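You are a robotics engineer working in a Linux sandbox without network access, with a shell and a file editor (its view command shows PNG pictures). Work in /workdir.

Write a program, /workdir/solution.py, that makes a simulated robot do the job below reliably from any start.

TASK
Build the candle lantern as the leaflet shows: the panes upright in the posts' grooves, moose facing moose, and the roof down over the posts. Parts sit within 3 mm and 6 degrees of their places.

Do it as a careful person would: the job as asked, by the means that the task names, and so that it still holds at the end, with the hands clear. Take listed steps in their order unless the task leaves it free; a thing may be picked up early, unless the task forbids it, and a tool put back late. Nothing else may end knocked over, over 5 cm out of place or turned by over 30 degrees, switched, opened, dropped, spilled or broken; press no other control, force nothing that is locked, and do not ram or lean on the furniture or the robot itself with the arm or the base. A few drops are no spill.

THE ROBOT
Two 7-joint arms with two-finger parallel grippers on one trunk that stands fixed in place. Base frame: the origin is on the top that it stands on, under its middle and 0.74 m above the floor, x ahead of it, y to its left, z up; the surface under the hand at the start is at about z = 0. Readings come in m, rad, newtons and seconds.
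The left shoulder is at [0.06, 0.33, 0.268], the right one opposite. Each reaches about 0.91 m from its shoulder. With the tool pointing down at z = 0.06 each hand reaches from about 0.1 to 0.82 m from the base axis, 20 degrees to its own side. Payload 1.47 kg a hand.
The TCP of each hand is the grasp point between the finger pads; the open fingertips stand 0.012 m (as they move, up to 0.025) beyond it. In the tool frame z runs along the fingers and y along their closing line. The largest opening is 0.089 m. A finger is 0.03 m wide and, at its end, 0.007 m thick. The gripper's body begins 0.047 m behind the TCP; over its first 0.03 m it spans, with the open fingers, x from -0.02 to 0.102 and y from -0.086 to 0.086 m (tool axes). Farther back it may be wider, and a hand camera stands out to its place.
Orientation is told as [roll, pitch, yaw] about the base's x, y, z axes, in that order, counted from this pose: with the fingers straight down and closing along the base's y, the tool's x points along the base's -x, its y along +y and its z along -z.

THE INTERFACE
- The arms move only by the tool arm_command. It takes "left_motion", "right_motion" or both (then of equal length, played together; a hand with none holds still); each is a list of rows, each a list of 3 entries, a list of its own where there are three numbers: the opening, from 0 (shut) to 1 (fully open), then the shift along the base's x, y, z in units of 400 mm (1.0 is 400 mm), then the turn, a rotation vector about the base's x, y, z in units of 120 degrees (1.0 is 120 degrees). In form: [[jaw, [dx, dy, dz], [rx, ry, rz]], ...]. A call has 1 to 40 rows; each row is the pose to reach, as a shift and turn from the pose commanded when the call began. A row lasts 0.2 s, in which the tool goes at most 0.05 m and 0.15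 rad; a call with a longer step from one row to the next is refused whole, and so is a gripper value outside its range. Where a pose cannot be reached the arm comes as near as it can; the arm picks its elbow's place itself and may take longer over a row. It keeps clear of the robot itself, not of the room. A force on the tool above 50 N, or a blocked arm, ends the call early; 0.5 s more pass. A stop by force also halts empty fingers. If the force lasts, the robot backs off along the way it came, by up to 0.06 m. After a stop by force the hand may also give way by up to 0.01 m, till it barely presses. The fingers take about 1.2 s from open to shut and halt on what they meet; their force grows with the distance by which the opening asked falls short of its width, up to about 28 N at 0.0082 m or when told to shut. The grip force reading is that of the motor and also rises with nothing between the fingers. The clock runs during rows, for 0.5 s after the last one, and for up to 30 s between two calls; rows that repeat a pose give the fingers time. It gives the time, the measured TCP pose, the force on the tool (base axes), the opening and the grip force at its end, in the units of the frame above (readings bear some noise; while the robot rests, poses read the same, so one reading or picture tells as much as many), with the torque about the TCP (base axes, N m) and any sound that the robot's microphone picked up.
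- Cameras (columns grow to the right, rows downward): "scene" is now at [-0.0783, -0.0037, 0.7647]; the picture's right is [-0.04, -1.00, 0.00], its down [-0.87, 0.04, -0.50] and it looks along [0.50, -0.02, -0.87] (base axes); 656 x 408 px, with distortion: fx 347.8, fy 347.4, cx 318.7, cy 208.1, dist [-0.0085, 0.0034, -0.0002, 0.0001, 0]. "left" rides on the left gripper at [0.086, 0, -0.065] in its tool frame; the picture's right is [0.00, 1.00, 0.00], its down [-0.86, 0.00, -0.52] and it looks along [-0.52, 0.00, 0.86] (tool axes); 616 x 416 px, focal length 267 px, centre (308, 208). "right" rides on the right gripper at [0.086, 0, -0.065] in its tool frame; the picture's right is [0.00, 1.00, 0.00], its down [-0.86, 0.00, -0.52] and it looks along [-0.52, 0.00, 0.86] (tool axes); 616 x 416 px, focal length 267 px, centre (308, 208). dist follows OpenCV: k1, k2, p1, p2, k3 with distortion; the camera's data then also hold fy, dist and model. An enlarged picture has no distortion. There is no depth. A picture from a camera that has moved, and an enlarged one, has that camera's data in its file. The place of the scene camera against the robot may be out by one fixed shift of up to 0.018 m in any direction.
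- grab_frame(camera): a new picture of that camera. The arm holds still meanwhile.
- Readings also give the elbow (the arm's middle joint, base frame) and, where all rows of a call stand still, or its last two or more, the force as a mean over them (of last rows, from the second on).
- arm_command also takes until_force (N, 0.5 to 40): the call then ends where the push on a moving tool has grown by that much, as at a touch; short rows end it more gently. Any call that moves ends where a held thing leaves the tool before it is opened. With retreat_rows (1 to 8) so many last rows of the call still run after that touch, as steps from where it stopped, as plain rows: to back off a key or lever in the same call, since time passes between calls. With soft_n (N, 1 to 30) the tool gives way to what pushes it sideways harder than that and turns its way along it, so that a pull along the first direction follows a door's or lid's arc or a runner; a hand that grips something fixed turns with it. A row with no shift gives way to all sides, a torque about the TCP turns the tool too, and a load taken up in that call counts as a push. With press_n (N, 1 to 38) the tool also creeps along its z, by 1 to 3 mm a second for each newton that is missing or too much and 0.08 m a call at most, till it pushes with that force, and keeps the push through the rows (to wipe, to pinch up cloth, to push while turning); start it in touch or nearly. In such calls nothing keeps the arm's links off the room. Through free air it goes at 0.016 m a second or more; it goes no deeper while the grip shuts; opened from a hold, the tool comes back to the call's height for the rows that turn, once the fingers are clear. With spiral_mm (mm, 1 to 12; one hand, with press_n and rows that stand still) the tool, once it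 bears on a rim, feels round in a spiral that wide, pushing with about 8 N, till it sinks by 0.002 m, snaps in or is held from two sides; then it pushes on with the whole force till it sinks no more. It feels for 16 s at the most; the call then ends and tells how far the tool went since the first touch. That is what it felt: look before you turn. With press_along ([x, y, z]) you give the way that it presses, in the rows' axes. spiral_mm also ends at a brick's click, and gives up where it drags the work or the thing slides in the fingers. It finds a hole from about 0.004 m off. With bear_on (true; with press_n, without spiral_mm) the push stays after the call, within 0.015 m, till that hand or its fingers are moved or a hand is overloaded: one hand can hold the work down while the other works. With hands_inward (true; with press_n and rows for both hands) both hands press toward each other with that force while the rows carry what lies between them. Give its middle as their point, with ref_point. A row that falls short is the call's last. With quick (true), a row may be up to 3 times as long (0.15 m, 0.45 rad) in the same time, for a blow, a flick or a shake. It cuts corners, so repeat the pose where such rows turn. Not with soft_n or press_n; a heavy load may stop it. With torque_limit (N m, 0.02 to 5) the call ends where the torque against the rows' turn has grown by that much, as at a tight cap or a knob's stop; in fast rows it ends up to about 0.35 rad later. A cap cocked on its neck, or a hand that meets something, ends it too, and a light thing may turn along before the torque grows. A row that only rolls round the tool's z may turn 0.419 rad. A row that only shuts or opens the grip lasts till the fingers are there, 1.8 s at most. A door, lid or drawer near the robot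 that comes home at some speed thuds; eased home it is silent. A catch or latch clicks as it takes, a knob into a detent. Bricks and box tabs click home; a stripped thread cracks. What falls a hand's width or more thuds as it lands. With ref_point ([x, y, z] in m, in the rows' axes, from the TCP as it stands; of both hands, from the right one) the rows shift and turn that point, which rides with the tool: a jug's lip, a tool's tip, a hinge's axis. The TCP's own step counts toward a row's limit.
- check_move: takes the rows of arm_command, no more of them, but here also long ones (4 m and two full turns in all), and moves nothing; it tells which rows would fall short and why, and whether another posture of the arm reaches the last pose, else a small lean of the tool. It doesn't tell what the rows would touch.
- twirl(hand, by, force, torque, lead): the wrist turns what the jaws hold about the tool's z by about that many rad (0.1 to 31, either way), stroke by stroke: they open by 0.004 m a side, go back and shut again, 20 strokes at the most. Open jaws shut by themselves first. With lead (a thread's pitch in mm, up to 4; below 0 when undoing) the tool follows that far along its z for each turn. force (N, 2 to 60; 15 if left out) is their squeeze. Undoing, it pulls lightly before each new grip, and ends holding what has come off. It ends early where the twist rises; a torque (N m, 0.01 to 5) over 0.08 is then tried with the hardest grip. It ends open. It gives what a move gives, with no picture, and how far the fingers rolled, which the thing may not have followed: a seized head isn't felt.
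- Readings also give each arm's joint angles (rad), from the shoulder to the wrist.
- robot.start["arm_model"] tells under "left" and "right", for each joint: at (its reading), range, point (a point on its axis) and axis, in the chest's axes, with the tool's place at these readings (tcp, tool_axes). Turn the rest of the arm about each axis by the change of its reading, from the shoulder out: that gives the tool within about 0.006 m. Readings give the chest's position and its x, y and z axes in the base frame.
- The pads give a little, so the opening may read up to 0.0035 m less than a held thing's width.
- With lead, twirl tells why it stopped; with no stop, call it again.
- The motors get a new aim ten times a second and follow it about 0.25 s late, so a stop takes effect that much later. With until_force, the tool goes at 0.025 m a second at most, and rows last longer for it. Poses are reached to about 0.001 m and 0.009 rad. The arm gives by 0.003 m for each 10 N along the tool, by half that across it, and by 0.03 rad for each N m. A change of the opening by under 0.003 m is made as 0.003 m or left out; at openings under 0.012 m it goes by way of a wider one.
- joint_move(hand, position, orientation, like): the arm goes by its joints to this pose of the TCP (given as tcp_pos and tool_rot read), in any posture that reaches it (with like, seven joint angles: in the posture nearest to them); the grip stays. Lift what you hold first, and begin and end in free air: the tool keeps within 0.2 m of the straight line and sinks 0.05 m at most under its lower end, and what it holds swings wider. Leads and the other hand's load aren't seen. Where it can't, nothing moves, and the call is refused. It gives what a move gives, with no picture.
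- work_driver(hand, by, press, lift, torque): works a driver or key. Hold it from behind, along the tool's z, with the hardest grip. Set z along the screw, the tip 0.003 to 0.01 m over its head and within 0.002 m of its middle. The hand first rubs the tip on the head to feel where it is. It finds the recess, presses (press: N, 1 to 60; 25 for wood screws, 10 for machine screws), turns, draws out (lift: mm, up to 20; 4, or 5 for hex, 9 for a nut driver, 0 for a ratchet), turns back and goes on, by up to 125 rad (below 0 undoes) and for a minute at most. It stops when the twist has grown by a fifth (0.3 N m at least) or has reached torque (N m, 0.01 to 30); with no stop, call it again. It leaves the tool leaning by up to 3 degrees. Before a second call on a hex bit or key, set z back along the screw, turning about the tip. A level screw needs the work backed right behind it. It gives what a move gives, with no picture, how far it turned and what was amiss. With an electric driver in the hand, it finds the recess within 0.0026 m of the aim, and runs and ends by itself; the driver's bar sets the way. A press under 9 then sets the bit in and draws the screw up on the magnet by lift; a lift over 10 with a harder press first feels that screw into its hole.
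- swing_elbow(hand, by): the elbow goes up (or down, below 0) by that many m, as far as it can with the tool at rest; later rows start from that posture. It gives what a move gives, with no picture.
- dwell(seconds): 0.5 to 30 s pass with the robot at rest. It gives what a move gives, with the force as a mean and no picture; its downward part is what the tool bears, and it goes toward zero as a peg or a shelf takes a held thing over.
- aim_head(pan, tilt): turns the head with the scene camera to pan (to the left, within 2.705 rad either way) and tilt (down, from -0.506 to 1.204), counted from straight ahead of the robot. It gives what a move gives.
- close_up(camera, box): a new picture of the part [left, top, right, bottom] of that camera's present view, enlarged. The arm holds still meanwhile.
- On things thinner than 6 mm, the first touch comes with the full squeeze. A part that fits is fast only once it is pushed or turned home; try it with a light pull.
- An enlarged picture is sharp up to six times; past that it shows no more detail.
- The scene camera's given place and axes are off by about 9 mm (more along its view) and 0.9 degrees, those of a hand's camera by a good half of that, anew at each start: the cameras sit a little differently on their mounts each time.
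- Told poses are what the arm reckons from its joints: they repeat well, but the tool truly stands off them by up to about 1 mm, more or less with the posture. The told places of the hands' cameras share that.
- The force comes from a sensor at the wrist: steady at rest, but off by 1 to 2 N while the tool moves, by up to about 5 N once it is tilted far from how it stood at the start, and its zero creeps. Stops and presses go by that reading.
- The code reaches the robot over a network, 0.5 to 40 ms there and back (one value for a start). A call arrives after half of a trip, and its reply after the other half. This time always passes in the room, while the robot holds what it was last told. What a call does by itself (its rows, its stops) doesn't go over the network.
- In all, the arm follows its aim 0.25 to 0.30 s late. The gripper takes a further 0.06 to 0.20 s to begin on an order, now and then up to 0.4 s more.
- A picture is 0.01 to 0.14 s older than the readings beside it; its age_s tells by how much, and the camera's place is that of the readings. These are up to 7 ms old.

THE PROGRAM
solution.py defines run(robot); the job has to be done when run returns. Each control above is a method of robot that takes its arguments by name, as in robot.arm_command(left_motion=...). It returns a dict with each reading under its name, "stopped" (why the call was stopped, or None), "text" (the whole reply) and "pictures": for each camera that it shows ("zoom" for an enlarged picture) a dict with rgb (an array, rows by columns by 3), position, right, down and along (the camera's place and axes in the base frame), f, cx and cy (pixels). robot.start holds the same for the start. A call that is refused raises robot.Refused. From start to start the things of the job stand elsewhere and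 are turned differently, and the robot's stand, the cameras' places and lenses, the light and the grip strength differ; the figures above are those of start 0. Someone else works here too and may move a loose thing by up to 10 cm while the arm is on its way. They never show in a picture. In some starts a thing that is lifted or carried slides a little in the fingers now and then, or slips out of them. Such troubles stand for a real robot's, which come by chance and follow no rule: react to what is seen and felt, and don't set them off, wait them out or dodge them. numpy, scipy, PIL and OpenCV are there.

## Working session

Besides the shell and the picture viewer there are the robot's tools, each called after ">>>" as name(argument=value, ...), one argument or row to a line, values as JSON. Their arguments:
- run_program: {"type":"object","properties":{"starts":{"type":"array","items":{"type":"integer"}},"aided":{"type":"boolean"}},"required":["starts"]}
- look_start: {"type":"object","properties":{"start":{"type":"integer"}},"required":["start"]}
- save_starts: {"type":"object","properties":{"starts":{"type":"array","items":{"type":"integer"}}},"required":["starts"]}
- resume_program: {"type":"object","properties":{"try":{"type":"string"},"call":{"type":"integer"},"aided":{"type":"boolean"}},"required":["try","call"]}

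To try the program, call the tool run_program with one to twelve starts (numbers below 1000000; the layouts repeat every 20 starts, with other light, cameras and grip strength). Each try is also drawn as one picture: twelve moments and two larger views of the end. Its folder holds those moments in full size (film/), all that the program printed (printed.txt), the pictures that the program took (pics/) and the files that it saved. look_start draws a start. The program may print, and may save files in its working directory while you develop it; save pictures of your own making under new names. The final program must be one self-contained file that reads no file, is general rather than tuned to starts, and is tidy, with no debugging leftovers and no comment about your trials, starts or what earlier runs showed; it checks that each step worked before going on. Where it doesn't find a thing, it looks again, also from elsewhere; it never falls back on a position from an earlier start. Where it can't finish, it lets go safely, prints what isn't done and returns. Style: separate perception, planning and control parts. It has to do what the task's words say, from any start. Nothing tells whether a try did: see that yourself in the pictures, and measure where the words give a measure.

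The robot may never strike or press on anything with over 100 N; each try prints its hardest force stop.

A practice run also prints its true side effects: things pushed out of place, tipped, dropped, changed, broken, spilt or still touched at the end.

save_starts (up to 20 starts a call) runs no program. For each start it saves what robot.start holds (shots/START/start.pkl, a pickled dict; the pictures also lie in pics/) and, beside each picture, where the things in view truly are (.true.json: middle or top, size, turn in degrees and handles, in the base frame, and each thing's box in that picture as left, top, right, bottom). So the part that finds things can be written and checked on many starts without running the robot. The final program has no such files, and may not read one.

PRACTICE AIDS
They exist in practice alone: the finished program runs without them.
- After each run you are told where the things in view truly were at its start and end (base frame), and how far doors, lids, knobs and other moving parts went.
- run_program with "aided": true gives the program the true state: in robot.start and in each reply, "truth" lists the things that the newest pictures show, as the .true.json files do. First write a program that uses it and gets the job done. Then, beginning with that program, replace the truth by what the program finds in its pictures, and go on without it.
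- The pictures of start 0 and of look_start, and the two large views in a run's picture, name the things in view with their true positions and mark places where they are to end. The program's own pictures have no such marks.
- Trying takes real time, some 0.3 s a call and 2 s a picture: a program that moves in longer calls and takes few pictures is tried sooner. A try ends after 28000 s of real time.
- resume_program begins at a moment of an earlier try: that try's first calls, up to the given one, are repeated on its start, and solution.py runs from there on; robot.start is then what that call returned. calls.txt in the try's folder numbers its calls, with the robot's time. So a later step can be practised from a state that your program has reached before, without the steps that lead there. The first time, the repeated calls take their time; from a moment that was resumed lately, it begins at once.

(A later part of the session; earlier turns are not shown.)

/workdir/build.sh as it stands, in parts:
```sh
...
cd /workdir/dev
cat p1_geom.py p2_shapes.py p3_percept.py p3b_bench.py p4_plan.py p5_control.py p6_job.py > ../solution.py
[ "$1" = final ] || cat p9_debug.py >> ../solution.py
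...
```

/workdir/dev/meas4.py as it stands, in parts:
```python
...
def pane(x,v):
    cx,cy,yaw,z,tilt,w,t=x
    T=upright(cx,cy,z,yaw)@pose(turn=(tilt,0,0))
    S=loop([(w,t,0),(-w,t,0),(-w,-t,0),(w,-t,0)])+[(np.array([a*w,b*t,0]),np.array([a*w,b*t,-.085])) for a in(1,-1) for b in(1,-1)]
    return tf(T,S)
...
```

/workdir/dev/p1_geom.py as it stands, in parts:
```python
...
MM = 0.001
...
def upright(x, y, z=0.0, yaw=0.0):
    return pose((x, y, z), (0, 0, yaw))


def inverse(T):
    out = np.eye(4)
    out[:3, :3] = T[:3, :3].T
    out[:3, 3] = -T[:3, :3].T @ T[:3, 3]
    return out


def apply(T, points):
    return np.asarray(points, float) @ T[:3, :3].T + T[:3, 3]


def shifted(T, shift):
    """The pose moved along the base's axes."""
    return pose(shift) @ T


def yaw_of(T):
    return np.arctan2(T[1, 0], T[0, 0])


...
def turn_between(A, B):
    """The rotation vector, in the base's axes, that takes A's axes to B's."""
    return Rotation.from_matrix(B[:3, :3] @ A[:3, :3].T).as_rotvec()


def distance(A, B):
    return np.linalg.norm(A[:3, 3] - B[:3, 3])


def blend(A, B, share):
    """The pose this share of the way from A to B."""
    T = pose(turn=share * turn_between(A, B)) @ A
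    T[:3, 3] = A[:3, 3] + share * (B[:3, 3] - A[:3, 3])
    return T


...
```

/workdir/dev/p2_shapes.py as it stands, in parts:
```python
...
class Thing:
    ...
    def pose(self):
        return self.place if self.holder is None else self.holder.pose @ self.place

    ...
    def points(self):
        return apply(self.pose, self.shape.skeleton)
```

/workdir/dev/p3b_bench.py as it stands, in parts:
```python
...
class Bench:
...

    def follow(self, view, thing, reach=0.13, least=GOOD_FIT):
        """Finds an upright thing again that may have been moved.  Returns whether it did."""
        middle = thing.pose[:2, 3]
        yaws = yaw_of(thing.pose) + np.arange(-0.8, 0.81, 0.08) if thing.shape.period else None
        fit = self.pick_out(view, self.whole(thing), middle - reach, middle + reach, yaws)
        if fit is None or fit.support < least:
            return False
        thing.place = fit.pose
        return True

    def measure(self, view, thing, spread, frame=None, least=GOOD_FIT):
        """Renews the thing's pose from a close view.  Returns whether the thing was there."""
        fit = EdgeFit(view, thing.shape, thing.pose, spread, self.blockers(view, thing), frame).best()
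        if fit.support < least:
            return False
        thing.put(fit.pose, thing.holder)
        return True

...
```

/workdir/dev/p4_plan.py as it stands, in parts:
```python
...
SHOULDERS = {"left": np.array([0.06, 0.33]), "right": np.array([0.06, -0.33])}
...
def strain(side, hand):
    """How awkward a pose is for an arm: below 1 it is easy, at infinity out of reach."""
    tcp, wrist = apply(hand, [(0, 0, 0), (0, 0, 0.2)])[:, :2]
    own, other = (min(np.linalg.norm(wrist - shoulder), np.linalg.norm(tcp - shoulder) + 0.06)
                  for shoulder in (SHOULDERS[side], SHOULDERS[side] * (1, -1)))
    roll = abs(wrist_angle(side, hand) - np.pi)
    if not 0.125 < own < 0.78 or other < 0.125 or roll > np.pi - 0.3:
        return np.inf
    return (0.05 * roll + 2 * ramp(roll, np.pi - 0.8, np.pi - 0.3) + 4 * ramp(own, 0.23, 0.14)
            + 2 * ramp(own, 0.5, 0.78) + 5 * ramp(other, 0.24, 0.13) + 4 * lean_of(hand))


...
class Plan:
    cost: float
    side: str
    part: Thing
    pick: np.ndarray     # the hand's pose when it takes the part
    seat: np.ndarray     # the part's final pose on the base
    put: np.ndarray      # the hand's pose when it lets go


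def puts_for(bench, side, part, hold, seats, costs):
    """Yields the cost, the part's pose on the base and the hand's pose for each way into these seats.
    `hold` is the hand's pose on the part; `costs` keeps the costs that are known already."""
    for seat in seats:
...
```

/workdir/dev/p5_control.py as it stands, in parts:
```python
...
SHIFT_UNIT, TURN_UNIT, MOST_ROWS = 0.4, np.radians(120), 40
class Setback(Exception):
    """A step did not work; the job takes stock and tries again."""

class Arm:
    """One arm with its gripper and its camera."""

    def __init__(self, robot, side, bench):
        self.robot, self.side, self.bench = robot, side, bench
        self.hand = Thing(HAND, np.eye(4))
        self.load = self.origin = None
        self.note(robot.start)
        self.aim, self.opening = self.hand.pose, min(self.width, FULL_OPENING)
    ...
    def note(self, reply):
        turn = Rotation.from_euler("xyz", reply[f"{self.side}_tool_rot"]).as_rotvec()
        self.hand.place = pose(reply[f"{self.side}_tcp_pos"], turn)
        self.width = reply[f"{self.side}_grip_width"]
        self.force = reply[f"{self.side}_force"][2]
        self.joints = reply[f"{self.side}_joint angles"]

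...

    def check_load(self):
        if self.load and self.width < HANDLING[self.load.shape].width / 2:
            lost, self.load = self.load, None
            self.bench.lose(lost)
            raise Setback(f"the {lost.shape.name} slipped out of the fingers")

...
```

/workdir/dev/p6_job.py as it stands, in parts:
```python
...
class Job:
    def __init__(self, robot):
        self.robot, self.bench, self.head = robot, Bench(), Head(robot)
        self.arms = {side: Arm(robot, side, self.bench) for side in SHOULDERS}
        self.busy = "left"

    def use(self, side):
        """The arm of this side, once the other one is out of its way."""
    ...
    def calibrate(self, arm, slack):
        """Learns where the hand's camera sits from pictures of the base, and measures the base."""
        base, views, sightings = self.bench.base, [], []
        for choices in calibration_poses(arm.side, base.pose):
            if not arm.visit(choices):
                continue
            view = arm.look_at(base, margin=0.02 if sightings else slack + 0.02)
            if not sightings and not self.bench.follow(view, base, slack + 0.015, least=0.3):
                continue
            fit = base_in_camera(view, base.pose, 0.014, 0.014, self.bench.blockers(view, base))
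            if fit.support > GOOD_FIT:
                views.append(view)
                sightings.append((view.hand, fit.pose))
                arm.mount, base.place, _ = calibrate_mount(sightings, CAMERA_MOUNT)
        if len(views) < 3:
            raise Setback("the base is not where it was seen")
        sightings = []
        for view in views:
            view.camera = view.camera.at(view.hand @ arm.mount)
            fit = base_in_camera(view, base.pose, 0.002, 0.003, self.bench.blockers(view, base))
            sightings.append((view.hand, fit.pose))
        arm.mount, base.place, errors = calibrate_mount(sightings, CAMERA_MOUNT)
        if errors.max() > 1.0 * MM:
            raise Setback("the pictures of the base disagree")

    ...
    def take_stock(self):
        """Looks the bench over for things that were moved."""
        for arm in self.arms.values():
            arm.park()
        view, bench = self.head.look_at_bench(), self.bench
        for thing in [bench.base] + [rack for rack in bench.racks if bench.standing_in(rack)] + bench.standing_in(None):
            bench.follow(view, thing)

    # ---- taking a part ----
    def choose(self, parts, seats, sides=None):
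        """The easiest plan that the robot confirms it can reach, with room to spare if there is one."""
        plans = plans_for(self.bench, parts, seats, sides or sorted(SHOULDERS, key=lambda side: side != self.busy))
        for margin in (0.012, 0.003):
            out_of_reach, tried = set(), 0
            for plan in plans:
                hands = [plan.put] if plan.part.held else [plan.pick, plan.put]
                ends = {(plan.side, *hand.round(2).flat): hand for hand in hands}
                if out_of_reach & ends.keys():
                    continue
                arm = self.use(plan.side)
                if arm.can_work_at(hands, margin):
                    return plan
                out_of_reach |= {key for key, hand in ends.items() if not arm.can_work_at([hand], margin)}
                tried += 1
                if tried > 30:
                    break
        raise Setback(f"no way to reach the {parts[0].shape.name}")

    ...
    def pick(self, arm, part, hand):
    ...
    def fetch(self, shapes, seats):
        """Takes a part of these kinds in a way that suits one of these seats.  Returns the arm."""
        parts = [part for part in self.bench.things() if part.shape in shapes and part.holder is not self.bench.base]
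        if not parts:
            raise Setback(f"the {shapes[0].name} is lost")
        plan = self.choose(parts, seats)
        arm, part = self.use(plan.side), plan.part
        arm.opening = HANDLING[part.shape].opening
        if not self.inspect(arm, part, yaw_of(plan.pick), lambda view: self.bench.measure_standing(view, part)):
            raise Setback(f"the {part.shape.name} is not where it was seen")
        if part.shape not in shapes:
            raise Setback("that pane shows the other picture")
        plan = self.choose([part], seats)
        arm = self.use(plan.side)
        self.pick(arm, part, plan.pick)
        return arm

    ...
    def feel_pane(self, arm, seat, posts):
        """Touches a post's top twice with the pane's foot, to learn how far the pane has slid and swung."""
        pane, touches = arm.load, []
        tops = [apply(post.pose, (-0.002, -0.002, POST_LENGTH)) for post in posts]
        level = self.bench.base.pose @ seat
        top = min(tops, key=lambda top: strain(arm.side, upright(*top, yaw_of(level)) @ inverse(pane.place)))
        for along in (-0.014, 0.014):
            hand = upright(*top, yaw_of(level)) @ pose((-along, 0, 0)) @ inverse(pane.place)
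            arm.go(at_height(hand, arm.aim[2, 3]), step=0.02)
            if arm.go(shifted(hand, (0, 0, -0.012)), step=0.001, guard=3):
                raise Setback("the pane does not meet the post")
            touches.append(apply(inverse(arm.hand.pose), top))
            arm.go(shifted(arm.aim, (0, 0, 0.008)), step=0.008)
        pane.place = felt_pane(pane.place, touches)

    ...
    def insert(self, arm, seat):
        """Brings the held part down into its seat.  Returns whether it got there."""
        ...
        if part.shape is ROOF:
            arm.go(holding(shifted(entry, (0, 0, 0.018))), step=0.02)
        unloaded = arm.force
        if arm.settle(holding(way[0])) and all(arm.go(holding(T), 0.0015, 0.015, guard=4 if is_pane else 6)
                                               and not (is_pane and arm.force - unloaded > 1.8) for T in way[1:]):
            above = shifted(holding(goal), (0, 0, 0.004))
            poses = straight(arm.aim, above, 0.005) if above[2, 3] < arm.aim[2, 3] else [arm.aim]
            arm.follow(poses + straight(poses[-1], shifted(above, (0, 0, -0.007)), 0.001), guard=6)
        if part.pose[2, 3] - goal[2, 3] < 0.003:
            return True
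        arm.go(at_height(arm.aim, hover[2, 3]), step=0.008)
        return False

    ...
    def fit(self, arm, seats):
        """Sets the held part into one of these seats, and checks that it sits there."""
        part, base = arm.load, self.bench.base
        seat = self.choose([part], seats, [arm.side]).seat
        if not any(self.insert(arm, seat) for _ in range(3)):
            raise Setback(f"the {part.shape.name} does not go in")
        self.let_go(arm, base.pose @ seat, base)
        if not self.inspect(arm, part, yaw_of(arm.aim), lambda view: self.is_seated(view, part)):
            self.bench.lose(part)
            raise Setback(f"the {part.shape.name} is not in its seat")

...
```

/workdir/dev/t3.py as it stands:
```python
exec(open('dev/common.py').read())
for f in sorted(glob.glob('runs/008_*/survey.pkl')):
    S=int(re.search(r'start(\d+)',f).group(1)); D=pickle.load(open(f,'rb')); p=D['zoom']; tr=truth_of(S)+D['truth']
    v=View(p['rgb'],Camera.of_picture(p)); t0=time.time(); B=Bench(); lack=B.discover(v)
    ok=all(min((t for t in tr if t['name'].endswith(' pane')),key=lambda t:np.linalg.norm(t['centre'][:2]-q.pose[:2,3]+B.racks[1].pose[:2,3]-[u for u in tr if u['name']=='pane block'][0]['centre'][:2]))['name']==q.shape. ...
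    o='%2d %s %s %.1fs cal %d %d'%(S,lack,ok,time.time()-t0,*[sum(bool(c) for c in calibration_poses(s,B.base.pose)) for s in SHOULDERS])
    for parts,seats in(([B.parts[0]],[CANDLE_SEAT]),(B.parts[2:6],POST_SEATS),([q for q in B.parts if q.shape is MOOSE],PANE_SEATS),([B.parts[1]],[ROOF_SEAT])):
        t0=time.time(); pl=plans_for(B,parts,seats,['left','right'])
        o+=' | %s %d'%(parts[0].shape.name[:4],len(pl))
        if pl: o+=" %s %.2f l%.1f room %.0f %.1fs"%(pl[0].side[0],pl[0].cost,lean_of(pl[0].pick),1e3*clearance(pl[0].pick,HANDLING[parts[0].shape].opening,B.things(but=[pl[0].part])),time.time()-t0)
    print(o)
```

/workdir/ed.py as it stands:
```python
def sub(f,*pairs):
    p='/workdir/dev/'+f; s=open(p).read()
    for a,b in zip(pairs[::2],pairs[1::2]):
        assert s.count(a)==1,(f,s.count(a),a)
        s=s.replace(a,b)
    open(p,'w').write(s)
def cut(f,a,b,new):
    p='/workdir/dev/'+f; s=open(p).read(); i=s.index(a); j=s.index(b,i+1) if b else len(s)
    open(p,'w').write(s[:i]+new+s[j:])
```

View /workdir/m1.png

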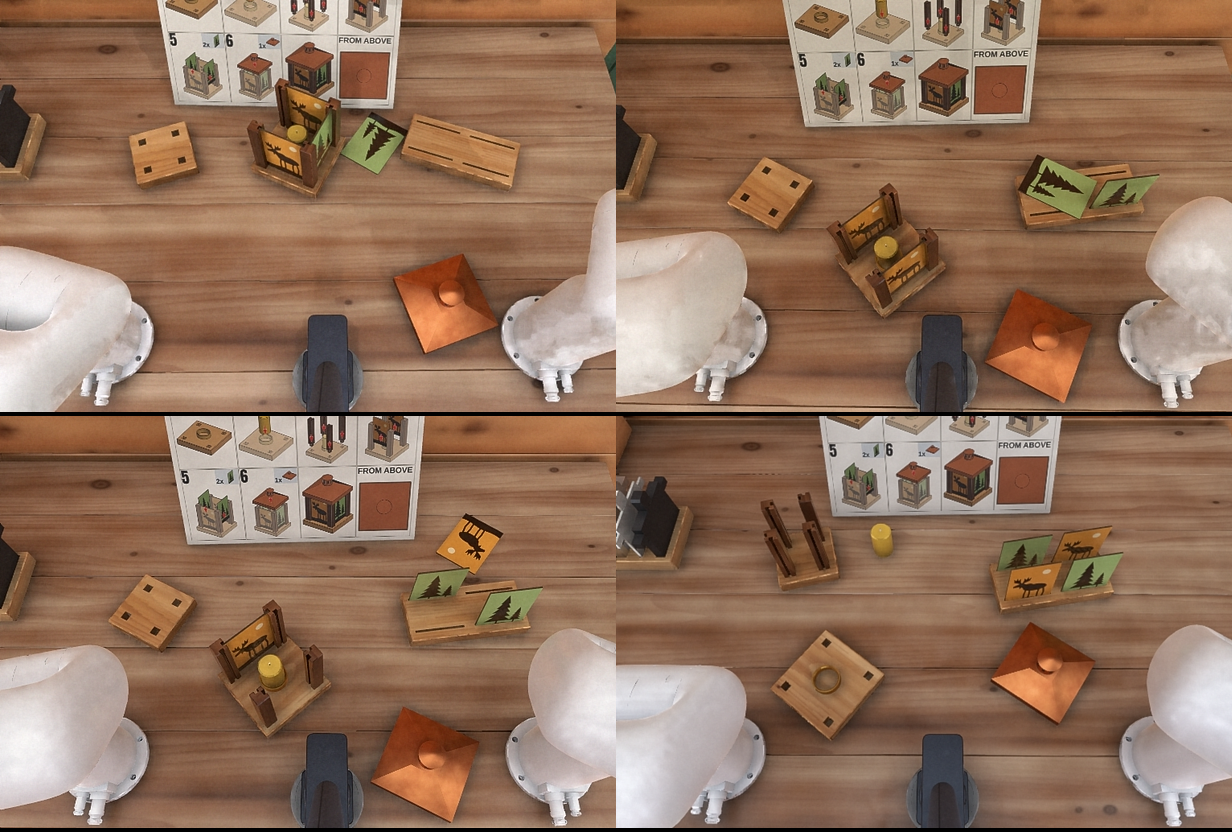

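```bash
cd /workdir; cat > solution.py <<'E'
def run(robot):
    def go(dz,tag,n=7):
        rows=[[0,[0,0,dz*k/n/0.4],[0,0,0]] for k in range(1,n+1)]
        c=robot.check_move(left_motion=rows)['text'][:250]
        r=robot.arm_command(left_motion=rows,until_force=6)
        print(tag,c,'|',r['left_tcp_pos'],r['left_elbow'],r['left_joint angles'],[l[60:160] for l in r['text'].split('\n') if 'short' in l]); return r['left_tcp_pos'][2]
    print(robot.start['left_elbow'],robot.start['left_joint angles'])
    z=go(-0.012,'start'); go(0.09-z,'  up')
    for by in (0.2,-0.05,-0.1):
        r=robot.swing_elbow(hand='left',by=by); print('elbow',r['left_elbow'])
        z=go(-0.012,by); go(0.09-z,'  up')
E
```

```text
(no output)
```

>>> resume_program(
  try="017_start22",
  call=78,
)

```text
start 22: the program ran to its end; ended at 108 s after 19 calls; force stops 0; side effects: cl candle is still touched; picture: runs/018_start22/film.png
truly, at the start (base frame, m): lantern base middle [0.173, 0.182, 0.017], turned 53.0 degrees; pillar candle middle [0.432, 0.108, 0.03], turned -107.0 degrees; grooved post middle [0.371, 0.268, 0.075], turned -75.0 degrees; grooved post middle [0.429, 0.283, 0.075], turned 15.0 degrees; grooved post middle [0.386, 0.21, 0.075], turned 15.0 degrees; grooved post middle [0.444, 0.225, 0.075], turned -165.0 degrees; moose pane middle [0.326, -0.146, 0.062], turned -80.0 degrees; pine pane middle [0.344, -0.245, 0.062], turned -80.0 degrees; moose pane middle [0.398, -0.235, 0.062], turned -80.0 degrees; pine pane middle [0.381, -0.137, 0.062], turned -80.0 degrees; copper roof middle [0.195, -0.164, 0.035], turned 145.0 degrees; post block middle [0.408, 0.247, 0.012], turned -75.0 degrees; pane block middle [0.362, -0.191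, 0.012], turned -80.0 degrees; lantern leaflet middle [0.609, 0.003, 0.133], turned -89.0 degrees; end plate middle [0.451, 0.502, 0.071], turned -90.0 degrees; filter pad middle [0.451, 0.537, 0.071], turned -90.0 degrees
truly, at the end (base frame, m): lantern base middle [0.173, 0.182, 0.017], turned 53.0 degrees; pillar candle middle [0.173, 0.182, 0.068], turned -85.0 degrees; grooved post middle [0.371, 0.268, 0.075], turned -75.0 degrees; grooved post middle [0.429, 0.283, 0.075], turned 15.0 degrees; grooved post middle [0.386, 0.21, 0.075], turned 15.0 degrees; grooved post middle [0.444, 0.225, 0.075], turned -165.0 degrees; moose pane middle [0.326, -0.146, 0.062], turned -80.0 degrees; pine pane middle [0.344, -0.245, 0.062], turned -80.0 degrees; moose pane middle [0.398, -0.235, 0.062], turned -80.0 degrees; pine pane middle [0.381, -0.137, 0.062], turned -80.0 degrees; copper roof middle [0.195, -0.164, 0.035], turned 145.0 degrees; post block middle [0.408, 0.247, 0.012], turned -75.0 degrees; pane block middle [0.362, -0.191, 0.012], turned -80.0 degrees; end plate middle [0.451, 0.502, 0.071], turned -90.0 degrees
[-0.128, 0.4489, 0.4659] [0.656, -1.005, 0.41, 3.159, 0.414, 0.986, -0.524]
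start left hand would fall short: row 3, 4, 5, 6, 7 (row 3: the arm would meet the robot's body; short by 0.004 m and 0.0 rad; another posture of the arm reaches the last pose) | [0.1732, 0.1819, 0.0898] [-0.128, 0.4489, 0.4659] [0.656, -1.005, 0.41, 3.161, 0.414, 0.986, -0.524] ["w 3 (row 3: the arm would meet the robot's body; short by 0.004 m and 0.0 rad)"]
  up every row is in reach | [0.1733, 0.1819, 0.0898] [-0.128, 0.4489, 0.4659] [0.656, -1.005, 0.41, 3.161, 0.414, 0.986, -0.524] []
elbow [-0.128, 0.4489, 0.4659]
0.2 left hand would fall short: row 2, 3, 4, 5, 6, 7 (row 2: the arm would meet the robot's body; short by 0.003 m and 0.0 rad; another posture of the arm reaches the last pose) | [0.1732, 0.1819, 0.0898] [-0.128, 0.4489, 0.4659] [0.656, -1.005, 0.41, 3.161, 0.414, 0.986, -0.524] ["w 2 (row 2: the arm would meet the robot's body; short by 0.003 m and 0.0 rad)"]
  up every row is in reach | [0.1733, 0.1819, 0.0899] [-0.128, 0.4489, 0.4659] [0.656, -1.005, 0.41, 3.161, 0.414, 0.986, -0.524] []
elbow [-0.128, 0.4489, 0.4659]
-0.05 left hand would fall short: row 2, 3, 4, 5, 6, 7 (row 2: the arm would meet the robot's body; short by 0.003 m and 0.0 rad; another posture of the arm reaches the last pose) | [0.1733, 0.1819, 0.0898] [-0.128, 0.4489, 0.4659] [0.656, -1.005, 0.41, 3.161, 0.414, 0.986, -0.524] ["w 2 (row 2: the arm would meet the robot's body; short by 0.003 m and 0.0 rad)"]
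  up every row is in reach | [0.1732, 0.1819, 0.0898] [-0.128, 0.4489, 0.4659] [0.656, -1.005, 0.41, 3.161, 0.414, 0.986, -0.524] []
elbow [-0.128, 0.4489, 0.4659]
-0.1 left hand would fall short: row 2, 3, 4, 5, 6, 7 (row 2: the arm would meet the robot's body; short by 0.003 m and 0.0 rad; another posture of the arm reaches the last pose) | [0.1733, 0.1819, 0.0899] [-0.128, 0.4489, 0.4659] [0.656, -1.005, 0.41, 3.161, 0.414, 0.986, -0.524] ["w 2 (row 2: the arm would meet the robot's body; short by 0.003 m and 0.0 rad)"]
  up every row is in reach | [0.1732, 0.1819, 0.0898] [-0.128, 0.4489, 0.4659] [0.656, -1.005, 0.41, 3.161, 0.414, 0.986, -0.524] []
```

```bash
cd /workdir; python3 - <<'E'
from ed import *
cut('p5_control.py','    def follow(self','    def check_load',
'''    def follow(self, poses, guard=None):
        """Goes through the poses.  Returns False if a touch of `guard` newtons ended that early."""
        options = {"until_force": guard} if guard else {}
        for first in range(0, len(poses), MOST_ROWS):
            piece = poses[first:first + MOST_ROWS]
            reply = self.robot.arm_command(**{f"{self.side}_motion": self.rows(piece)}, **options)
            self.note(reply)
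            astray = (reply["stopped"] or distance(piece[-1], self.hand.pose) > 2 * MM
                      or np.linalg.norm(turn_between(piece[-1], self.hand.pose)) > 0.012)
            self.aim = blend(piece[-1], self.hand.pose, 1.0 if astray else 0.2)
            self.check_load()
            if reply["stopped"]:
                if guard:
                    return False
                raise Setback(f"the {self.side} arm was stopped: {reply['stopped']}")
            if astray and "out of reach" in reply["text"]:
                raise FallsShort(f"the {self.side} arm falls short")
        return True

    def free_elbow(self):
        """Backs off and swings the elbow over the top, which takes a folded arm away from the trunk."""
        self.go(shifted(self.aim, (0, 0, 0.04)), step=0.008)
        for by in (0.2, -0.14):
            self.note(self.robot.swing_elbow(hand=self.side, by=by))

''')
sub('p5_control.py','''class Arm:''','''class FallsShort(Setback):
    """An arm did not get as far as it was told."""


class Arm:''')
sub('p4_plan.py','''    tcp, wrist = apply(hand, [(0, 0, 0), (0, 0, 0.2)])[:, :2]
    own, other = (min(np.linalg.norm(wrist - shoulder), np.linalg.norm(tcp - shoulder) + 0.06)
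                  for shoulder in (SHOULDERS[side], SHOULDERS[side] * (1, -1)))
''','''    tcp_wrist_camera = apply(hand, [(0, 0, 0), (0, 0, 0.2), (-0.09, 0, 0.07)])[:, :2]
    own = (np.linalg.norm(tcp_wrist_camera[:2] - SHOULDERS[side], axis=1) + (0.06, 0)).min()
    other = (np.linalg.norm(tcp_wrist_camera - SHOULDERS[side] * (1, -1), axis=1) + (0.06, 0, -0.04)).min()
''')
sub('p6_job.py','errors.max() > 1.0 * MM','errors.max() > 2 * MM',
'''            bench.follow(view, thing)
''','''            before = thing.place
            if bench.follow(view, thing) and bench.shift_of(thing, before) < 0.012:
                thing.place = before
''',
'''        if not any(self.insert(arm, seat) for _ in range(3)):
            raise Setback(f"the {part.shape.name} does not go in")
''','''        for _ in range(3):
            try:
                if self.insert(arm, seat):
                    break
            except FallsShort:
                arm.free_elbow()
        else:
            self.failed.append((arm.side, plan.put))
            raise Setback(f"the {part.shape.name} does not go in")
''','''        seat = self.choose([part], seats, [arm.side]).seat
''','''        plan = self.choose([part], seats, [arm.side])
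        seat = plan.seat
''',
'''        self.busy = "left"
''','''        self.busy = "left"
        self.failed = []     # (side, hand pose) of picks and puts that did not work
''',
'''        for margin in (0.012, 0.003):''','''        plans.sort(key=lambda plan: plan.cost + 4 * sum(plan.repeats(*failure) for failure in self.failed))
        for margin in (0.012, 0.003):''',
'''        self.pick(arm, part, plan.pick)
        return arm''','''        self.failed.append((arm.side, plan.pick))
        self.pick(arm, part, plan.pick)
        self.failed.pop()
        return arm''',
'''        if part.pose[2, 3] - goal[2, 3] < 0.003:''','''        if part.pose[2, 3] - goal[2, 3] < (0.010 if is_pane else 0.003):''',
'''        top = min(tops, key=lambda top: strain(arm.side, upright(*top, yaw_of(level)) @ inverse(pane.place)))
        for along in (-0.014, 0.014):
            hand = upright(*top, yaw_of(level)) @ pose((-along, 0, 0)) @ inverse(pane.place)
''','''        choices = [(top, [upright(*top, yaw_of(level)) @ pose((along, 0, 0)) @ inverse(pane.place)
                          for along in (-0.014, 0.014)]) for top in tops]
        top, hands = min(choices, key=lambda choice: max(strain(arm.side, hand) for hand in choice[1]))
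        for hand in hands:
''')
sub('p4_plan.py','''    put: np.ndarray      # the hand's pose when it lets go
''','''    put: np.ndarray      # the hand's pose when it lets go

    def repeats(self, side, hand):
        return side == self.side and any(distance(hand, T) < 0.015 and np.linalg.norm(turn_between(hand, T)) < 0.3
                                         for T in (self.pick, self.put))
''')
sub('p3b_bench.py','''    def measure(self, view''','''    @staticmethod
    def shift_of(thing, before):
        """How far the thing's farthest point is from where it was."""
        return np.linalg.norm(thing.points() - apply(before, thing.shape.skeleton), axis=1).max()

    def measure(self, view''')
E
./build.sh; python3 dev/t3.py | cut -c1-230 | sed -n '3p;10p'
```

```text
 2 [] True 0.7s cal 5 5 | cand 752 l 3.03 l0.0 room 29 0.3s | post 1030 l 3.46 l0.0 room 9 0.4s | moos 112 l 0.63 l0.0 room 21 0.1s | roof 30 r 3.93 l0.0 room 25 0.0s
 7 [] True 0.8s cal 5 5 | cand 752 l 1.89 l0.0 room 20 0.4s | post 837 l 3.41 l0.0 room 9 0.5s | moos 107 r 0.68 l0.0 room 24 0.1s | roof 28 r 3.12 l0.0 room 21 0.0s
```

>>> run_program(
  starts=[22,47,42,62,67,44,45,49,60,61],
)

```text
start 22: the program ran to its end; ended at 476 s after 417 calls; force stops 0; side effects: none; picture: runs/019_start22/film.png
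truly, at the start (base frame, m): lantern base middle [0.173, 0.182, 0.017], turned 53.0 degrees; pillar candle middle [0.432, 0.108, 0.03], turned -107.0 degrees; grooved post middle [0.371, 0.268, 0.075], turned -75.0 degrees; grooved post middle [0.429, 0.283, 0.075], turned 15.0 degrees; grooved post middle [0.386, 0.21, 0.075], turned 15.0 degrees; grooved post middle [0.444, 0.225, 0.075], turned -165.0 degrees; moose pane middle [0.326, -0.146, 0.062], turned -80.0 degrees; pine pane middle [0.344, -0.245, 0.062], turned -80.0 degrees; moose pane middle [0.398, -0.235, 0.062], turned -80.0 degrees; pine pane middle [0.381, -0.137, 0.062], turned -80.0 degrees; copper roof middle [0.195, -0.164, 0.035], turned 145.0 degrees; post block middle [0.408, 0.247, 0.012], turned -75.0 degrees; pane block middle [0.362, -0.191, 0.012], turned -80.0 degrees; lantern leaflet middle [0.609, 0.003, 0.133], turned -89.0 degrees; end plate middle [0.451, 0.502, 0.071], turned -90.0 degrees; filter pad middle [0.451, 0.537, 0.071], turned -90.0 degrees
truly, at the end (base frame, m): lantern base middle [0.173, 0.181, 0.017], turned 53.0 degrees; pillar candle middle [0.173, 0.181, 0.052], turned -129.0 degrees; grooved post middle [0.165, 0.245, 0.073], turned 53.0 degrees; grooved post middle [0.238, 0.189, 0.073], turned -37.0 degrees; grooved post middle [0.109, 0.172, 0.073], turned 142.0 degrees; grooved post middle [0.182, 0.116, 0.073], turned -127.0 degrees; moose pane middle [0.21, 0.152, 0.078], turned -127.0 degrees; pine pane middle [0.146, 0.143, 0.078], turned -38.0 degrees; copper roof middle [0.174, 0.18, 0.16], turned 53.0 degrees; pressure gauge middle [0.276, 0.64, 0.021], turned -90.0 degrees; filter pad middle [0.451, 0.537, 0.071], turned -90.0 degrees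; hollow frame middle [0.451, 0.572, 0.071], turned -90.0 degrees; end plate middle [0.451, 0.502, 0.071], turned -90.0 degrees; filter pad middle [0.451, 0.607, 0.071], turned -90.0 degrees; waffle plate middle [0.451, 0.642, 0.071], turned 90.0 degrees; filter pad middle [0.451, 0.677, 0.071], turned -90.0 degrees
Setback: the pine pane is not as it was in the fingers
The lantern is built.
real 598s, 417 calls

start 47: the program ran to its end; ended at 455 s after 327 calls; force stops 0; side effects: none; picture: runs/019_start47/film.png
truly, at the start (base frame, m): lantern base middle [0.179, 0.084, 0.017], turned -49.0 degrees; pillar candle middle [0.375, -0.077, 0.03], turned 78.0 degrees; grooved post middle [0.288, 0.336, 0.075], turned -118.0 degrees; grooved post middle [0.341, 0.308, 0.075], turned -28.0 degrees; grooved post middle [0.26, 0.283, 0.075], turned -28.0 degrees; grooved post middle [0.313, 0.255, 0.075], turned 152.0 degrees; moose pane middle [0.27, -0.185, 0.062], turned -82.0 degrees; pine pane middle [0.283, -0.284, 0.062], turned -82.0 degrees; moose pane middle [0.338, -0.276, 0.062], turned -82.0 degrees; pine pane middle [0.325, -0.177, 0.062], turned -82.0 degrees; copper roof middle [0.055, -0.145, 0.035], turned -116.0 degrees; lantern leaflet middle [0.549, 0.052, 0.133], turned -88.0 degrees; pane block middle [0.304, -0.23, 0.012], turned -82.0 degrees; post block middle [0.301, 0.296, 0.012], turned -118.0 degrees; end plate middle [0.351, 0.552, 0.071], turned -90.0 degrees
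truly, at the end (base frame, m): lantern base middle [0.179, 0.084, 0.017], turned -49.0 degrees; pillar candle middle [0.179, 0.084, 0.052], turned 44.0 degrees; grooved post middle [0.184, 0.149, 0.073], turned 41.0 degrees; grooved post middle [0.244, 0.078, 0.073], turned -49.0 degrees; grooved post middle [0.114, 0.088, 0.073], turned 132.0 degrees; grooved post middle [0.174, 0.018, 0.073], turned -139.0 degrees; pine pane middle [0.145, 0.053, 0.078], turned -49.0 degrees; moose pane middle [0.209, 0.049, 0.078], turned 41.0 degrees; copper roof middle [0.179, 0.083, 0.16], turned -139.0 degrees; end plate middle [0.351, 0.552, 0.071], turned -90.0 degrees; filter pad middle [0.351, 0.587, 0.071], turned -90.0 degrees; hollow frame middle [0.351, 0.622, 0.071], turned -90.0 degrees; filter pad middle [0.351, 0.657, 0.071], turned -90.0 degrees; waffle plate middle [0.351, 0.692, 0.071], turned 90.0 degrees; filter pad middle [0.351, 0.727, 0.071], turned -90.0 degrees; pressure gauge middle [0.176, 0.69, 0.021], turned -90.0 degrees
The lantern is built.
real 546s, 327 calls

start 42: the program ran to its end; ended at 496 s after 421 calls; force stops 0; side effects: none; picture: runs/019_start42/film.png
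truly, at the start (base frame, m): lantern base middle [0.173, 0.182, 0.017], turned 53.0 degrees; pillar candle middle [0.432, 0.108, 0.03], turned -107.0 degrees; grooved post middle [0.371, 0.268, 0.075], turned -75.0 degrees; grooved post middle [0.429, 0.283, 0.075], turned 15.0 degrees; grooved post middle [0.386, 0.21, 0.075], turned 15.0 degrees; grooved post middle [0.444, 0.225, 0.075], turned -165.0 degrees; moose pane middle [0.326, -0.146, 0.062], turned -80.0 degrees; pine pane middle [0.344, -0.245, 0.062], turned -80.0 degrees; moose pane middle [0.398, -0.235, 0.062], turned -80.0 degrees; pine pane middle [0.381, -0.137, 0.062], turned -80.0 degrees; copper roof middle [0.195, -0.164, 0.035], turned 145.0 degrees; lantern leaflet middle [0.609, 0.003, 0.133], turned -89.0 degrees; pane block middle [0.362, -0.191, 0.012], turned -80.0 degrees; post block middle [0.408, 0.247, 0.012], turned -75.0 degrees; end plate middle [0.451, 0.502, 0.071], turned -90.0 degrees; filter pad middle [0.451, 0.537, 0.071], turned -90.0 degrees
truly, at the end (base frame, m): lantern base middle [0.172, 0.184, 0.017], turned 51.0 degrees; pillar candle middle [0.172, 0.184, 0.052], turned -86.0 degrees; grooved post middle [0.165, 0.249, 0.073], turned 50.0 degrees; grooved post middle [0.237, 0.19, 0.073], turned -39.0 degrees; grooved post middle [0.107, 0.177, 0.073], turned 141.0 degrees; grooved post middle [0.179, 0.118, 0.073], turned -129.0 degrees; moose pane middle [0.208, 0.154, 0.078], turned -129.0 degrees; pine pane middle [0.143, 0.147, 0.078], turned -39.0 degrees; copper roof middle [0.172, 0.183, 0.16], turned 50.0 degrees; filter pad middle [0.451, 0.537, 0.071], turned -90.0 degrees; hollow frame middle [0.451, 0.572, 0.071], turned -90.0 degrees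; end plate middle [0.451, 0.502, 0.071], turned -90.0 degrees; filter pad middle [0.451, 0.607, 0.071], turned -90.0 degrees; waffle plate middle [0.451, 0.642, 0.071], turned 90.0 degrees; filter pad middle [0.451, 0.677, 0.071], turned -90.0 degrees; slotted block middle [0.451, 0.59, 0.015], turned -90.0 degrees
The lantern is built.
real 618s, 421 calls

start 62: the program ran to its end; ended at 486 s after 430 calls; force stops 0; side effects: none; picture: runs/019_start62/film.png
truly, at the start (base frame, m): lantern base middle [0.173, 0.182, 0.017], turned 53.0 degrees; pillar candle middle [0.432, 0.108, 0.03], turned -107.0 degrees; grooved post middle [0.371, 0.268, 0.075], turned -75.0 degrees; grooved post middle [0.429, 0.283, 0.075], turned 15.0 degrees; grooved post middle [0.386, 0.21, 0.075], turned 15.0 degrees; grooved post middle [0.444, 0.225, 0.075], turned -165.0 degrees; moose pane middle [0.326, -0.146, 0.062], turned -80.0 degrees; pine pane middle [0.344, -0.245, 0.062], turned -80.0 degrees; moose pane middle [0.398, -0.235, 0.062], turned -80.0 degrees; pine pane middle [0.381, -0.137, 0.062], turned -80.0 degrees; copper roof middle [0.195, -0.164, 0.035], turned 145.0 degrees; lantern leaflet middle [0.609, 0.003, 0.133], turned -89.0 degrees; pane block middle [0.362, -0.191, 0.012], turned -80.0 degrees; post block middle [0.408, 0.247, 0.012], turned -75.0 degrees; end plate middle [0.451, 0.502, 0.071], turned -90.0 degrees
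truly, at the end (base frame, m): lantern base middle [0.173, 0.182, 0.017], turned 52.0 degrees; pillar candle middle [0.173, 0.182, 0.052], turned -125.0 degrees; grooved post middle [0.165, 0.247, 0.073], turned 52.0 degrees; grooved post middle [0.237, 0.19, 0.073], turned -38.0 degrees; grooved post middle [0.108, 0.173, 0.073], turned 143.0 degrees; grooved post middle [0.182, 0.117, 0.073], turned -128.0 degrees; moose pane middle [0.209, 0.154, 0.078], turned -127.0 degrees; pine pane middle [0.201, 0.218, 0.078], turned -37.0 degrees; moose pane middle [0.136, 0.21, 0.078], turned -128.0 degrees; pine pane middle [0.146, 0.145, 0.078], turned -38.0 degrees; copper roof middle [0.173, 0.182, 0.16], turned 53.0 degrees; pressure gauge middle [0.276, 0.64, 0.021], turned -90.0 degrees; filter pad middle [0.451, 0.537, 0.071], turned -90.0 degrees; hollow frame middle [0.451, 0.572, 0.071], turned -90.0 degrees; end plate middle [0.451, 0.502, 0.071], turned -90.0 degrees; filter pad middle [0.451, 0.607, 0.071], turned -90.0 degrees
The lantern is built.
real 607s, 430 calls

start 67: the program ran to its end; ended at 450 s after 329 calls; force stops 0; side effects: none; picture: runs/019_start67/film.png
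truly, at the start (base frame, m): lantern base middle [0.179, 0.084, 0.017], turned -49.0 degrees; pillar candle middle [0.375, -0.077, 0.03], turned 78.0 degrees; grooved post middle [0.288, 0.336, 0.075], turned -118.0 degrees; grooved post middle [0.341, 0.308, 0.075], turned -28.0 degrees; grooved post middle [0.26, 0.283, 0.075], turned -28.0 degrees; grooved post middle [0.313, 0.255, 0.075], turned 152.0 degrees; moose pane middle [0.27, -0.185, 0.062], turned -82.0 degrees; pine pane middle [0.283, -0.284, 0.062], turned -82.0 degrees; moose pane middle [0.338, -0.276, 0.062], turned -82.0 degrees; pine pane middle [0.325, -0.177, 0.062], turned -82.0 degrees; copper roof middle [0.055, -0.145, 0.035], turned -116.0 degrees; lantern leaflet middle [0.549, 0.052, 0.133], turned -88.0 degrees; post block middle [0.301, 0.296, 0.012], turned -118.0 degrees; pane block middle [0.304, -0.23, 0.012], turned -82.0 degrees; end plate middle [0.351, 0.552, 0.071], turned -90.0 degrees
truly, at the end (base frame, m): lantern base middle [0.179, 0.084, 0.017], turned -49.0 degrees; pillar candle middle [0.179, 0.083, 0.052], turned 44.0 degrees; grooved post middle [0.244, 0.079, 0.073], turned -49.0 degrees; grooved post middle [0.174, 0.019, 0.073], turned -139.0 degrees; grooved post middle [0.114, 0.089, 0.073], turned 131.0 degrees; grooved post middle [0.184, 0.149, 0.073], turned 40.0 degrees; pine pane middle [0.144, 0.054, 0.078], turned -49.0 degrees; moose pane middle [0.21, 0.049, 0.078], turned 41.0 degrees; copper roof middle [0.179, 0.085, 0.16], turned -139.0 degrees; end plate middle [0.351, 0.552, 0.071], turned -90.0 degrees; filter pad middle [0.351, 0.587, 0.071], turned -90.0 degrees; hollow frame middle [0.351, 0.622, 0.071], turned -90.0 degrees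; filter pad middle [0.351, 0.657, 0.071], turned -90.0 degrees; waffle plate middle [0.351, 0.692, 0.071], turned 90.0 degrees; filter pad middle [0.351, 0.727, 0.071], turned -90.0 degrees; pressure gauge middle [0.176, 0.69, 0.021], turned -90.0 degrees
The lantern is built.
real 536s, 329 calls

start 44: the program ran to its end; ended at 430 s after 344 calls; force stops 0; side effects: none; picture: runs/019_start44/film.png
truly, at the start (base frame, m): lantern base middle [0.358, 0.018, 0.017], turned 1.0 degrees; pillar candle middle [0.202, 0.049, 0.03], turned 129.0 degrees; grooved post middle [0.301, 0.231, 0.075], turned -120.0 degrees; grooved post middle [0.353, 0.2, 0.075], turned -30.0 degrees; grooved post middle [0.271, 0.179, 0.075], turned -30.0 degrees; grooved post middle [0.323, 0.149, 0.075], turned 150.0 degrees; moose pane middle [0.394, -0.196, 0.062], turned -93.0 degrees; pine pane middle [0.389, -0.296, 0.062], turned -93.0 degrees; moose pane middle [0.444, -0.299, 0.062], turned -93.0 degrees; pine pane middle [0.45, -0.199, 0.062], turned -93.0 degrees; copper roof middle [0.128, -0.174, 0.035], turned -35.0 degrees; lantern leaflet middle [0.561, 0.122, 0.133], turned -91.0 degrees; post block middle [0.312, 0.19, 0.012], turned -120.0 degrees; pane block middle [0.419, -0.248, 0.012], turned -93.0 degrees
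truly, at the end (base frame, m): lantern base middle [0.358, 0.018, 0.017], turned 1.0 degrees; grooved post middle [0.313, -0.028, 0.073], turned -179.0 degrees; grooved post middle [0.405, -0.027, 0.073], turned -89.0 degrees; grooved post middle [0.404, 0.065, 0.073], turned 1.0 degrees; grooved post middle [0.311, 0.064, 0.073], turned 90.0 degrees; moose pane middle [0.312, 0.018, 0.078], turned -89.0 degrees; pine pane middle [0.359, -0.027, 0.078], turned 1.0 degrees; moose pane middle [0.404, 0.019, 0.078], turned -89.0 degrees; pine pane middle [0.358, 0.065, 0.078], turned 1.0 degrees; copper roof middle [0.358, 0.018, 0.16], turned -89.0 degrees; filter pad middle [0.401, 0.537, 0.071], turned -90.0 degrees; hollow frame middle [0.401, 0.572, 0.071], turned -90.0 degrees; end plate middle [0.401, 0.502, 0.071], turned -90.0 degrees; filter pad middle [0.401, 0.607, 0.071], turned -90.0 degrees; pressure gauge middle [0.226, 0.64, 0.021], turned -90.0 degrees; waffle plate middle [0.401, 0.642, 0.071], turned 90.0 degrees
The lantern is built.
real 517s, 344 calls

start 45: the program ran to its end; ended at 432 s after 424 calls; force stops 0; side effects: none; picture: runs/019_start45/film.png
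truly, at the start (base frame, m): lantern base middle [0.397, 0.048, 0.017], turned -89.0 degrees; pillar candle middle [0.173, 0.239, 0.03], turned 166.0 degrees; grooved post middle [0.327, 0.222, 0.075], turned -80.0 degrees; grooved post middle [0.387, 0.232, 0.075], turned 10.0 degrees; grooved post middle [0.337, 0.163, 0.075], turned 10.0 degrees; grooved post middle [0.397, 0.173, 0.075], turned -170.0 degrees; moose pane middle [0.333, -0.258, 0.062], turned -90.0 degrees; pine pane middle [0.334, -0.358, 0.062], turned -90.0 degrees; moose pane middle [0.39, -0.358, 0.062], turned -90.0 degrees; pine pane middle [0.389, -0.258, 0.062], turned -90.0 degrees; copper roof middle [0.22, -0.009, 0.035], turned 1.0 degrees; lantern leaflet middle [0.595, -0.021, 0.133], turned -89.0 degrees; post block middle [0.362, 0.197, 0.012], turned -80.0 degrees; pane block middle [0.361, -0.308, 0.012], turned -90.0 degrees; end plate middle [0.401, 0.452, 0.071], turned -90.0 degrees; filter pad middle [0.401, 0.487, 0.071], turned -90.0 degrees
truly, at the end (base frame, m): lantern base middle [0.397, 0.048, 0.017], turned -89.0 degrees; grooved post middle [0.35, 0.093, 0.073], turned 91.0 degrees; grooved post middle [0.445, 0.003, 0.073], turned -89.0 degrees; grooved post middle [0.442, 0.095, 0.073], turned 1.0 degrees; grooved post middle [0.352, 0.001, 0.073], turned -180.0 degrees; moose pane middle [0.397, 0.094, 0.078], turned 1.0 degrees; pine pane middle [0.351, 0.048, 0.078], turned -89.0 degrees; copper roof middle [0.397, 0.048, 0.16], turned 1.0 degrees; hollow frame middle [0.401, 0.522, 0.071], turned -90.0 degrees; filter pad middle [0.401, 0.557, 0.071], turned -90.0 degrees; pressure gauge middle [0.226, 0.59, 0.021], turned -90.0 degrees; filter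 pad middle [0.401, 0.487, 0.071], turned -90.0 degrees; waffle plate middle [0.401, 0.592, 0.071], turned 90.0 degrees; end plate middle [0.401, 0.452, 0.071], turned -90.0 degrees; filter pad middle [0.401, 0.627, 0.071], turned -90.0 degrees; slotted block middle [0.401, 0.54, 0.015], turned -90.0 degrees
The lantern is built.
real 543s, 424 calls

start 49: the program ran to its end; ended at 89 s after 73 calls; force stops 0; side effects: none; picture: runs/019_start49/film.png
truly, at the start (base frame, m): lantern base middle [0.36, 0.062, 0.017], turned 53.0 degrees; pillar candle middle [0.505, -0.142, 0.03], turned 119.0 degrees; grooved post middle [0.258, 0.252, 0.075], turned -82.0 degrees; grooved post middle [0.318, 0.26, 0.075], turned 8.0 degrees; grooved post middle [0.267, 0.192, 0.075], turned 8.0 degrees; grooved post middle [0.326, 0.201, 0.075], turned -172.0 degrees; moose pane middle [0.34, -0.179, 0.062], turned -104.0 degrees; pine pane middle [0.316, -0.277, 0.062], turned -104.0 degrees; moose pane middle [0.371, -0.29, 0.062], turned -104.0 degrees; pine pane middle [0.394, -0.192, 0.062], turned -104.0 degrees; copper roof middle [0.171, -0.174, 0.035], turned 125.0 degrees; lantern leaflet middle [0.65, 0.02, 0.133], turned -90.0 degrees; post block middle [0.292, 0.226, 0.012], turned -82.0 degrees; pane block middle [0.355, -0.235, 0.012], turned -104.0 degrees; end plate middle [0.451, 0.502, 0.071], turned -90.0 degrees; filter pad middle [0.451, 0.537, 0.071], turned -90.0 degrees
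truly, at the end (base frame, m): lantern base middle [0.36, 0.062, 0.017], turned 53.0 degrees; pillar candle middle [0.491, -0.08, 0.03], turned 133.0 degrees; grooved post middle [0.258, 0.252, 0.075], turned -82.0 degrees; grooved post middle [0.318, 0.26, 0.075], turned 8.0 degrees; grooved post middle [0.267, 0.192, 0.075], turned 8.0 degrees; grooved post middle [0.326, 0.201, 0.075], turned -172.0 degrees; moose pane middle [0.34, -0.179, 0.062], turned -104.0 degrees; pine pane middle [0.316, -0.277, 0.062], turned -104.0 degrees; moose pane middle [0.371, -0.29, 0.062], turned -104.0 degrees; pine pane middle [0.394, -0.192, 0.062], turned -104.0 degrees; copper roof middle [0.171, -0.174, 0.035], turned 125.0 degrees; pressure gauge middle [0.276, 0.64, 0.021], turned -90.0 degrees; filter pad middle [0.451, 0.537, 0.071], turned -90.0 degrees; hollow frame middle [0.451, 0.572, 0.071], turned -90.0 degrees; end plate middle [0.451, 0.502, 0.071], turned -90.0 degrees; filter pad middle [0.451, 0.607, 0.071], turned -90.0 degrees
Setback: the candle is not between the fingers
Setback: the candle slipped out of the fingers
Setback: the candle is lost
Setback: the candle is lost
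Not done: candle, post, post, post, post, moose pane, moose pane, pine pane, pine pane, roof
real 85s, 73 calls

start 60: the program ran to its end; ended at 414 s after 337 calls; force stops 0; side effects: none; picture: runs/019_start60/film.png
truly, at the start (base frame, m): lantern base middle [0.344, -0.007, 0.017], turned 77.0 degrees; pillar candle middle [0.524, 0.261, 0.03], turned 84.0 degrees; grooved post middle [0.3, 0.28, 0.075], turned -59.0 degrees; grooved post middle [0.351, 0.311, 0.075], turned 31.0 degrees; grooved post middle [0.331, 0.229, 0.075], turned 31.0 degrees; grooved post middle [0.382, 0.26, 0.075], turned -149.0 degrees; moose pane middle [0.387, -0.234, 0.062], turned -66.0 degrees; pine pane middle [0.427, -0.325, 0.062], turned -66.0 degrees; moose pane middle [0.478, -0.303, 0.062], turned -66.0 degrees; pine pane middle [0.438, -0.211, 0.062], turned -66.0 degrees; copper roof middle [0.231, -0.232, 0.035], turned 81.0 degrees; pane block middle [0.432, -0.268, 0.012], turned -66.0 degrees; lantern leaflet middle [0.641, 0.01, 0.133], turned -89.0 degrees; post block middle [0.341, 0.27, 0.012], turned -59.0 degrees
truly, at the end (base frame, m): lantern base middle [0.344, -0.007, 0.017], turned 77.0 degrees; pillar candle middle [0.343, -0.007, 0.052], turned -64.0 degrees; grooved post middle [0.379, -0.063, 0.073], turned -102.0 degrees; grooved post middle [0.309, 0.048, 0.073], turned 78.0 degrees; grooved post middle [0.399, 0.028, 0.073], turned -13.0 degrees; grooved post middle [0.289, -0.042, 0.073], turned 166.0 degrees; moose pane middle [0.334, -0.053, 0.078], turned -13.0 degrees; pine pane middle [0.3, 0.003, 0.078], turned 77.0 degrees; moose pane middle [0.354, 0.037, 0.078], turned -13.0 degrees; pine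 pane middle [0.388, -0.017, 0.078], turned -103.0 degrees; copper roof middle [0.344, -0.007, 0.16], turned 78.0 degrees; pressure gauge middle [0.276, 0.64, 0.021], turned -90.0 degrees; filter pad middle [0.451, 0.537, 0.071], turned -90.0 degrees; hollow frame middle [0.451, 0.572, 0.071], turned -90.0 degrees; end plate middle [0.451, 0.502, 0.071], turned -90.0 degrees; filter pad middle [0.451, 0.607, 0.071], turned -90.0 degrees
The lantern is built.
real 503s, 337 calls

start 61: the program ran to its end; ended at 424 s after 326 calls; force stops 0; side effects: none; picture: runs/019_start61/film.png
truly, at the start (base frame, m): lantern base middle [0.36, 0.036, 0.017], turned 91.0 degrees; pillar candle middle [0.486, 0.109, 0.03], turned 21.0 degrees; grooved post middle [0.401, 0.284, 0.075], turned -103.0 degrees; grooved post middle [0.459, 0.271, 0.075], turned -13.0 degrees; grooved post middle [0.387, 0.226, 0.075], turned -13.0 degrees; grooved post middle [0.446, 0.212, 0.075], turned 167.0 degrees; moose pane middle [0.401, -0.244, 0.062], turned -63.0 degrees; pine pane middle [0.445, -0.333, 0.062], turned -63.0 degrees; moose pane middle [0.495, -0.308, 0.062], turned -63.0 degrees; pine pane middle [0.451, -0.219, 0.062], turned -63.0 degrees; copper roof middle [0.128, -0.127, 0.035], turned 9.0 degrees; pane block middle [0.448, -0.276, 0.012], turned -63.0 degrees; post block middle [0.423, 0.248, 0.012], turned -103.0 degrees; lantern leaflet middle [0.641, 0.07, 0.133], turned -95.0 degrees; end plate middle [0.451, 0.502, 0.071], turned -90.0 degrees; filter pad middle [0.451, 0.537, 0.071], turned -90.0 degrees
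truly, at the end (base frame, m): lantern base middle [0.36, 0.036, 0.017], turned 91.0 degrees; pillar candle middle [0.36, 0.036, 0.052], turned 8.0 degrees; grooved post middle [0.315, -0.011, 0.073], turned -179.0 degrees; grooved post middle [0.407, -0.009, 0.073], turned -89.0 degrees; grooved post middle [0.405, 0.083, 0.073], turned 1.0 degrees; grooved post middle [0.313, 0.081, 0.073], turned 92.0 degrees; pine pane middle [0.315, 0.035, 0.078], turned 92.0 degrees; pine pane middle [0.407, 0.038, 0.078], turned -89.0 degrees; copper roof middle [0.36, 0.036, 0.16], turned 1.0 degrees; pressure gauge middle [0.276, 0.64, 0.021], turned -90.0 degrees; filter pad middle [0.451, 0.537, 0.071], turned -90.0 degrees; hollow frame middle [0.451, 0.572, 0.071], turned -90.0 degrees; end plate middle [0.451, 0.502, 0.071], turned -90.0 degrees; filter pad middle [0.451, 0.607, 0.071], turned -90.0 degrees; waffle plate middle [0.451, 0.642, 0.071], turned 90.0 degrees; filter pad middle [0.451, 0.677, 0.071], turned -90.0 degrees
The lantern is built.
real 513s, 326 calls
```

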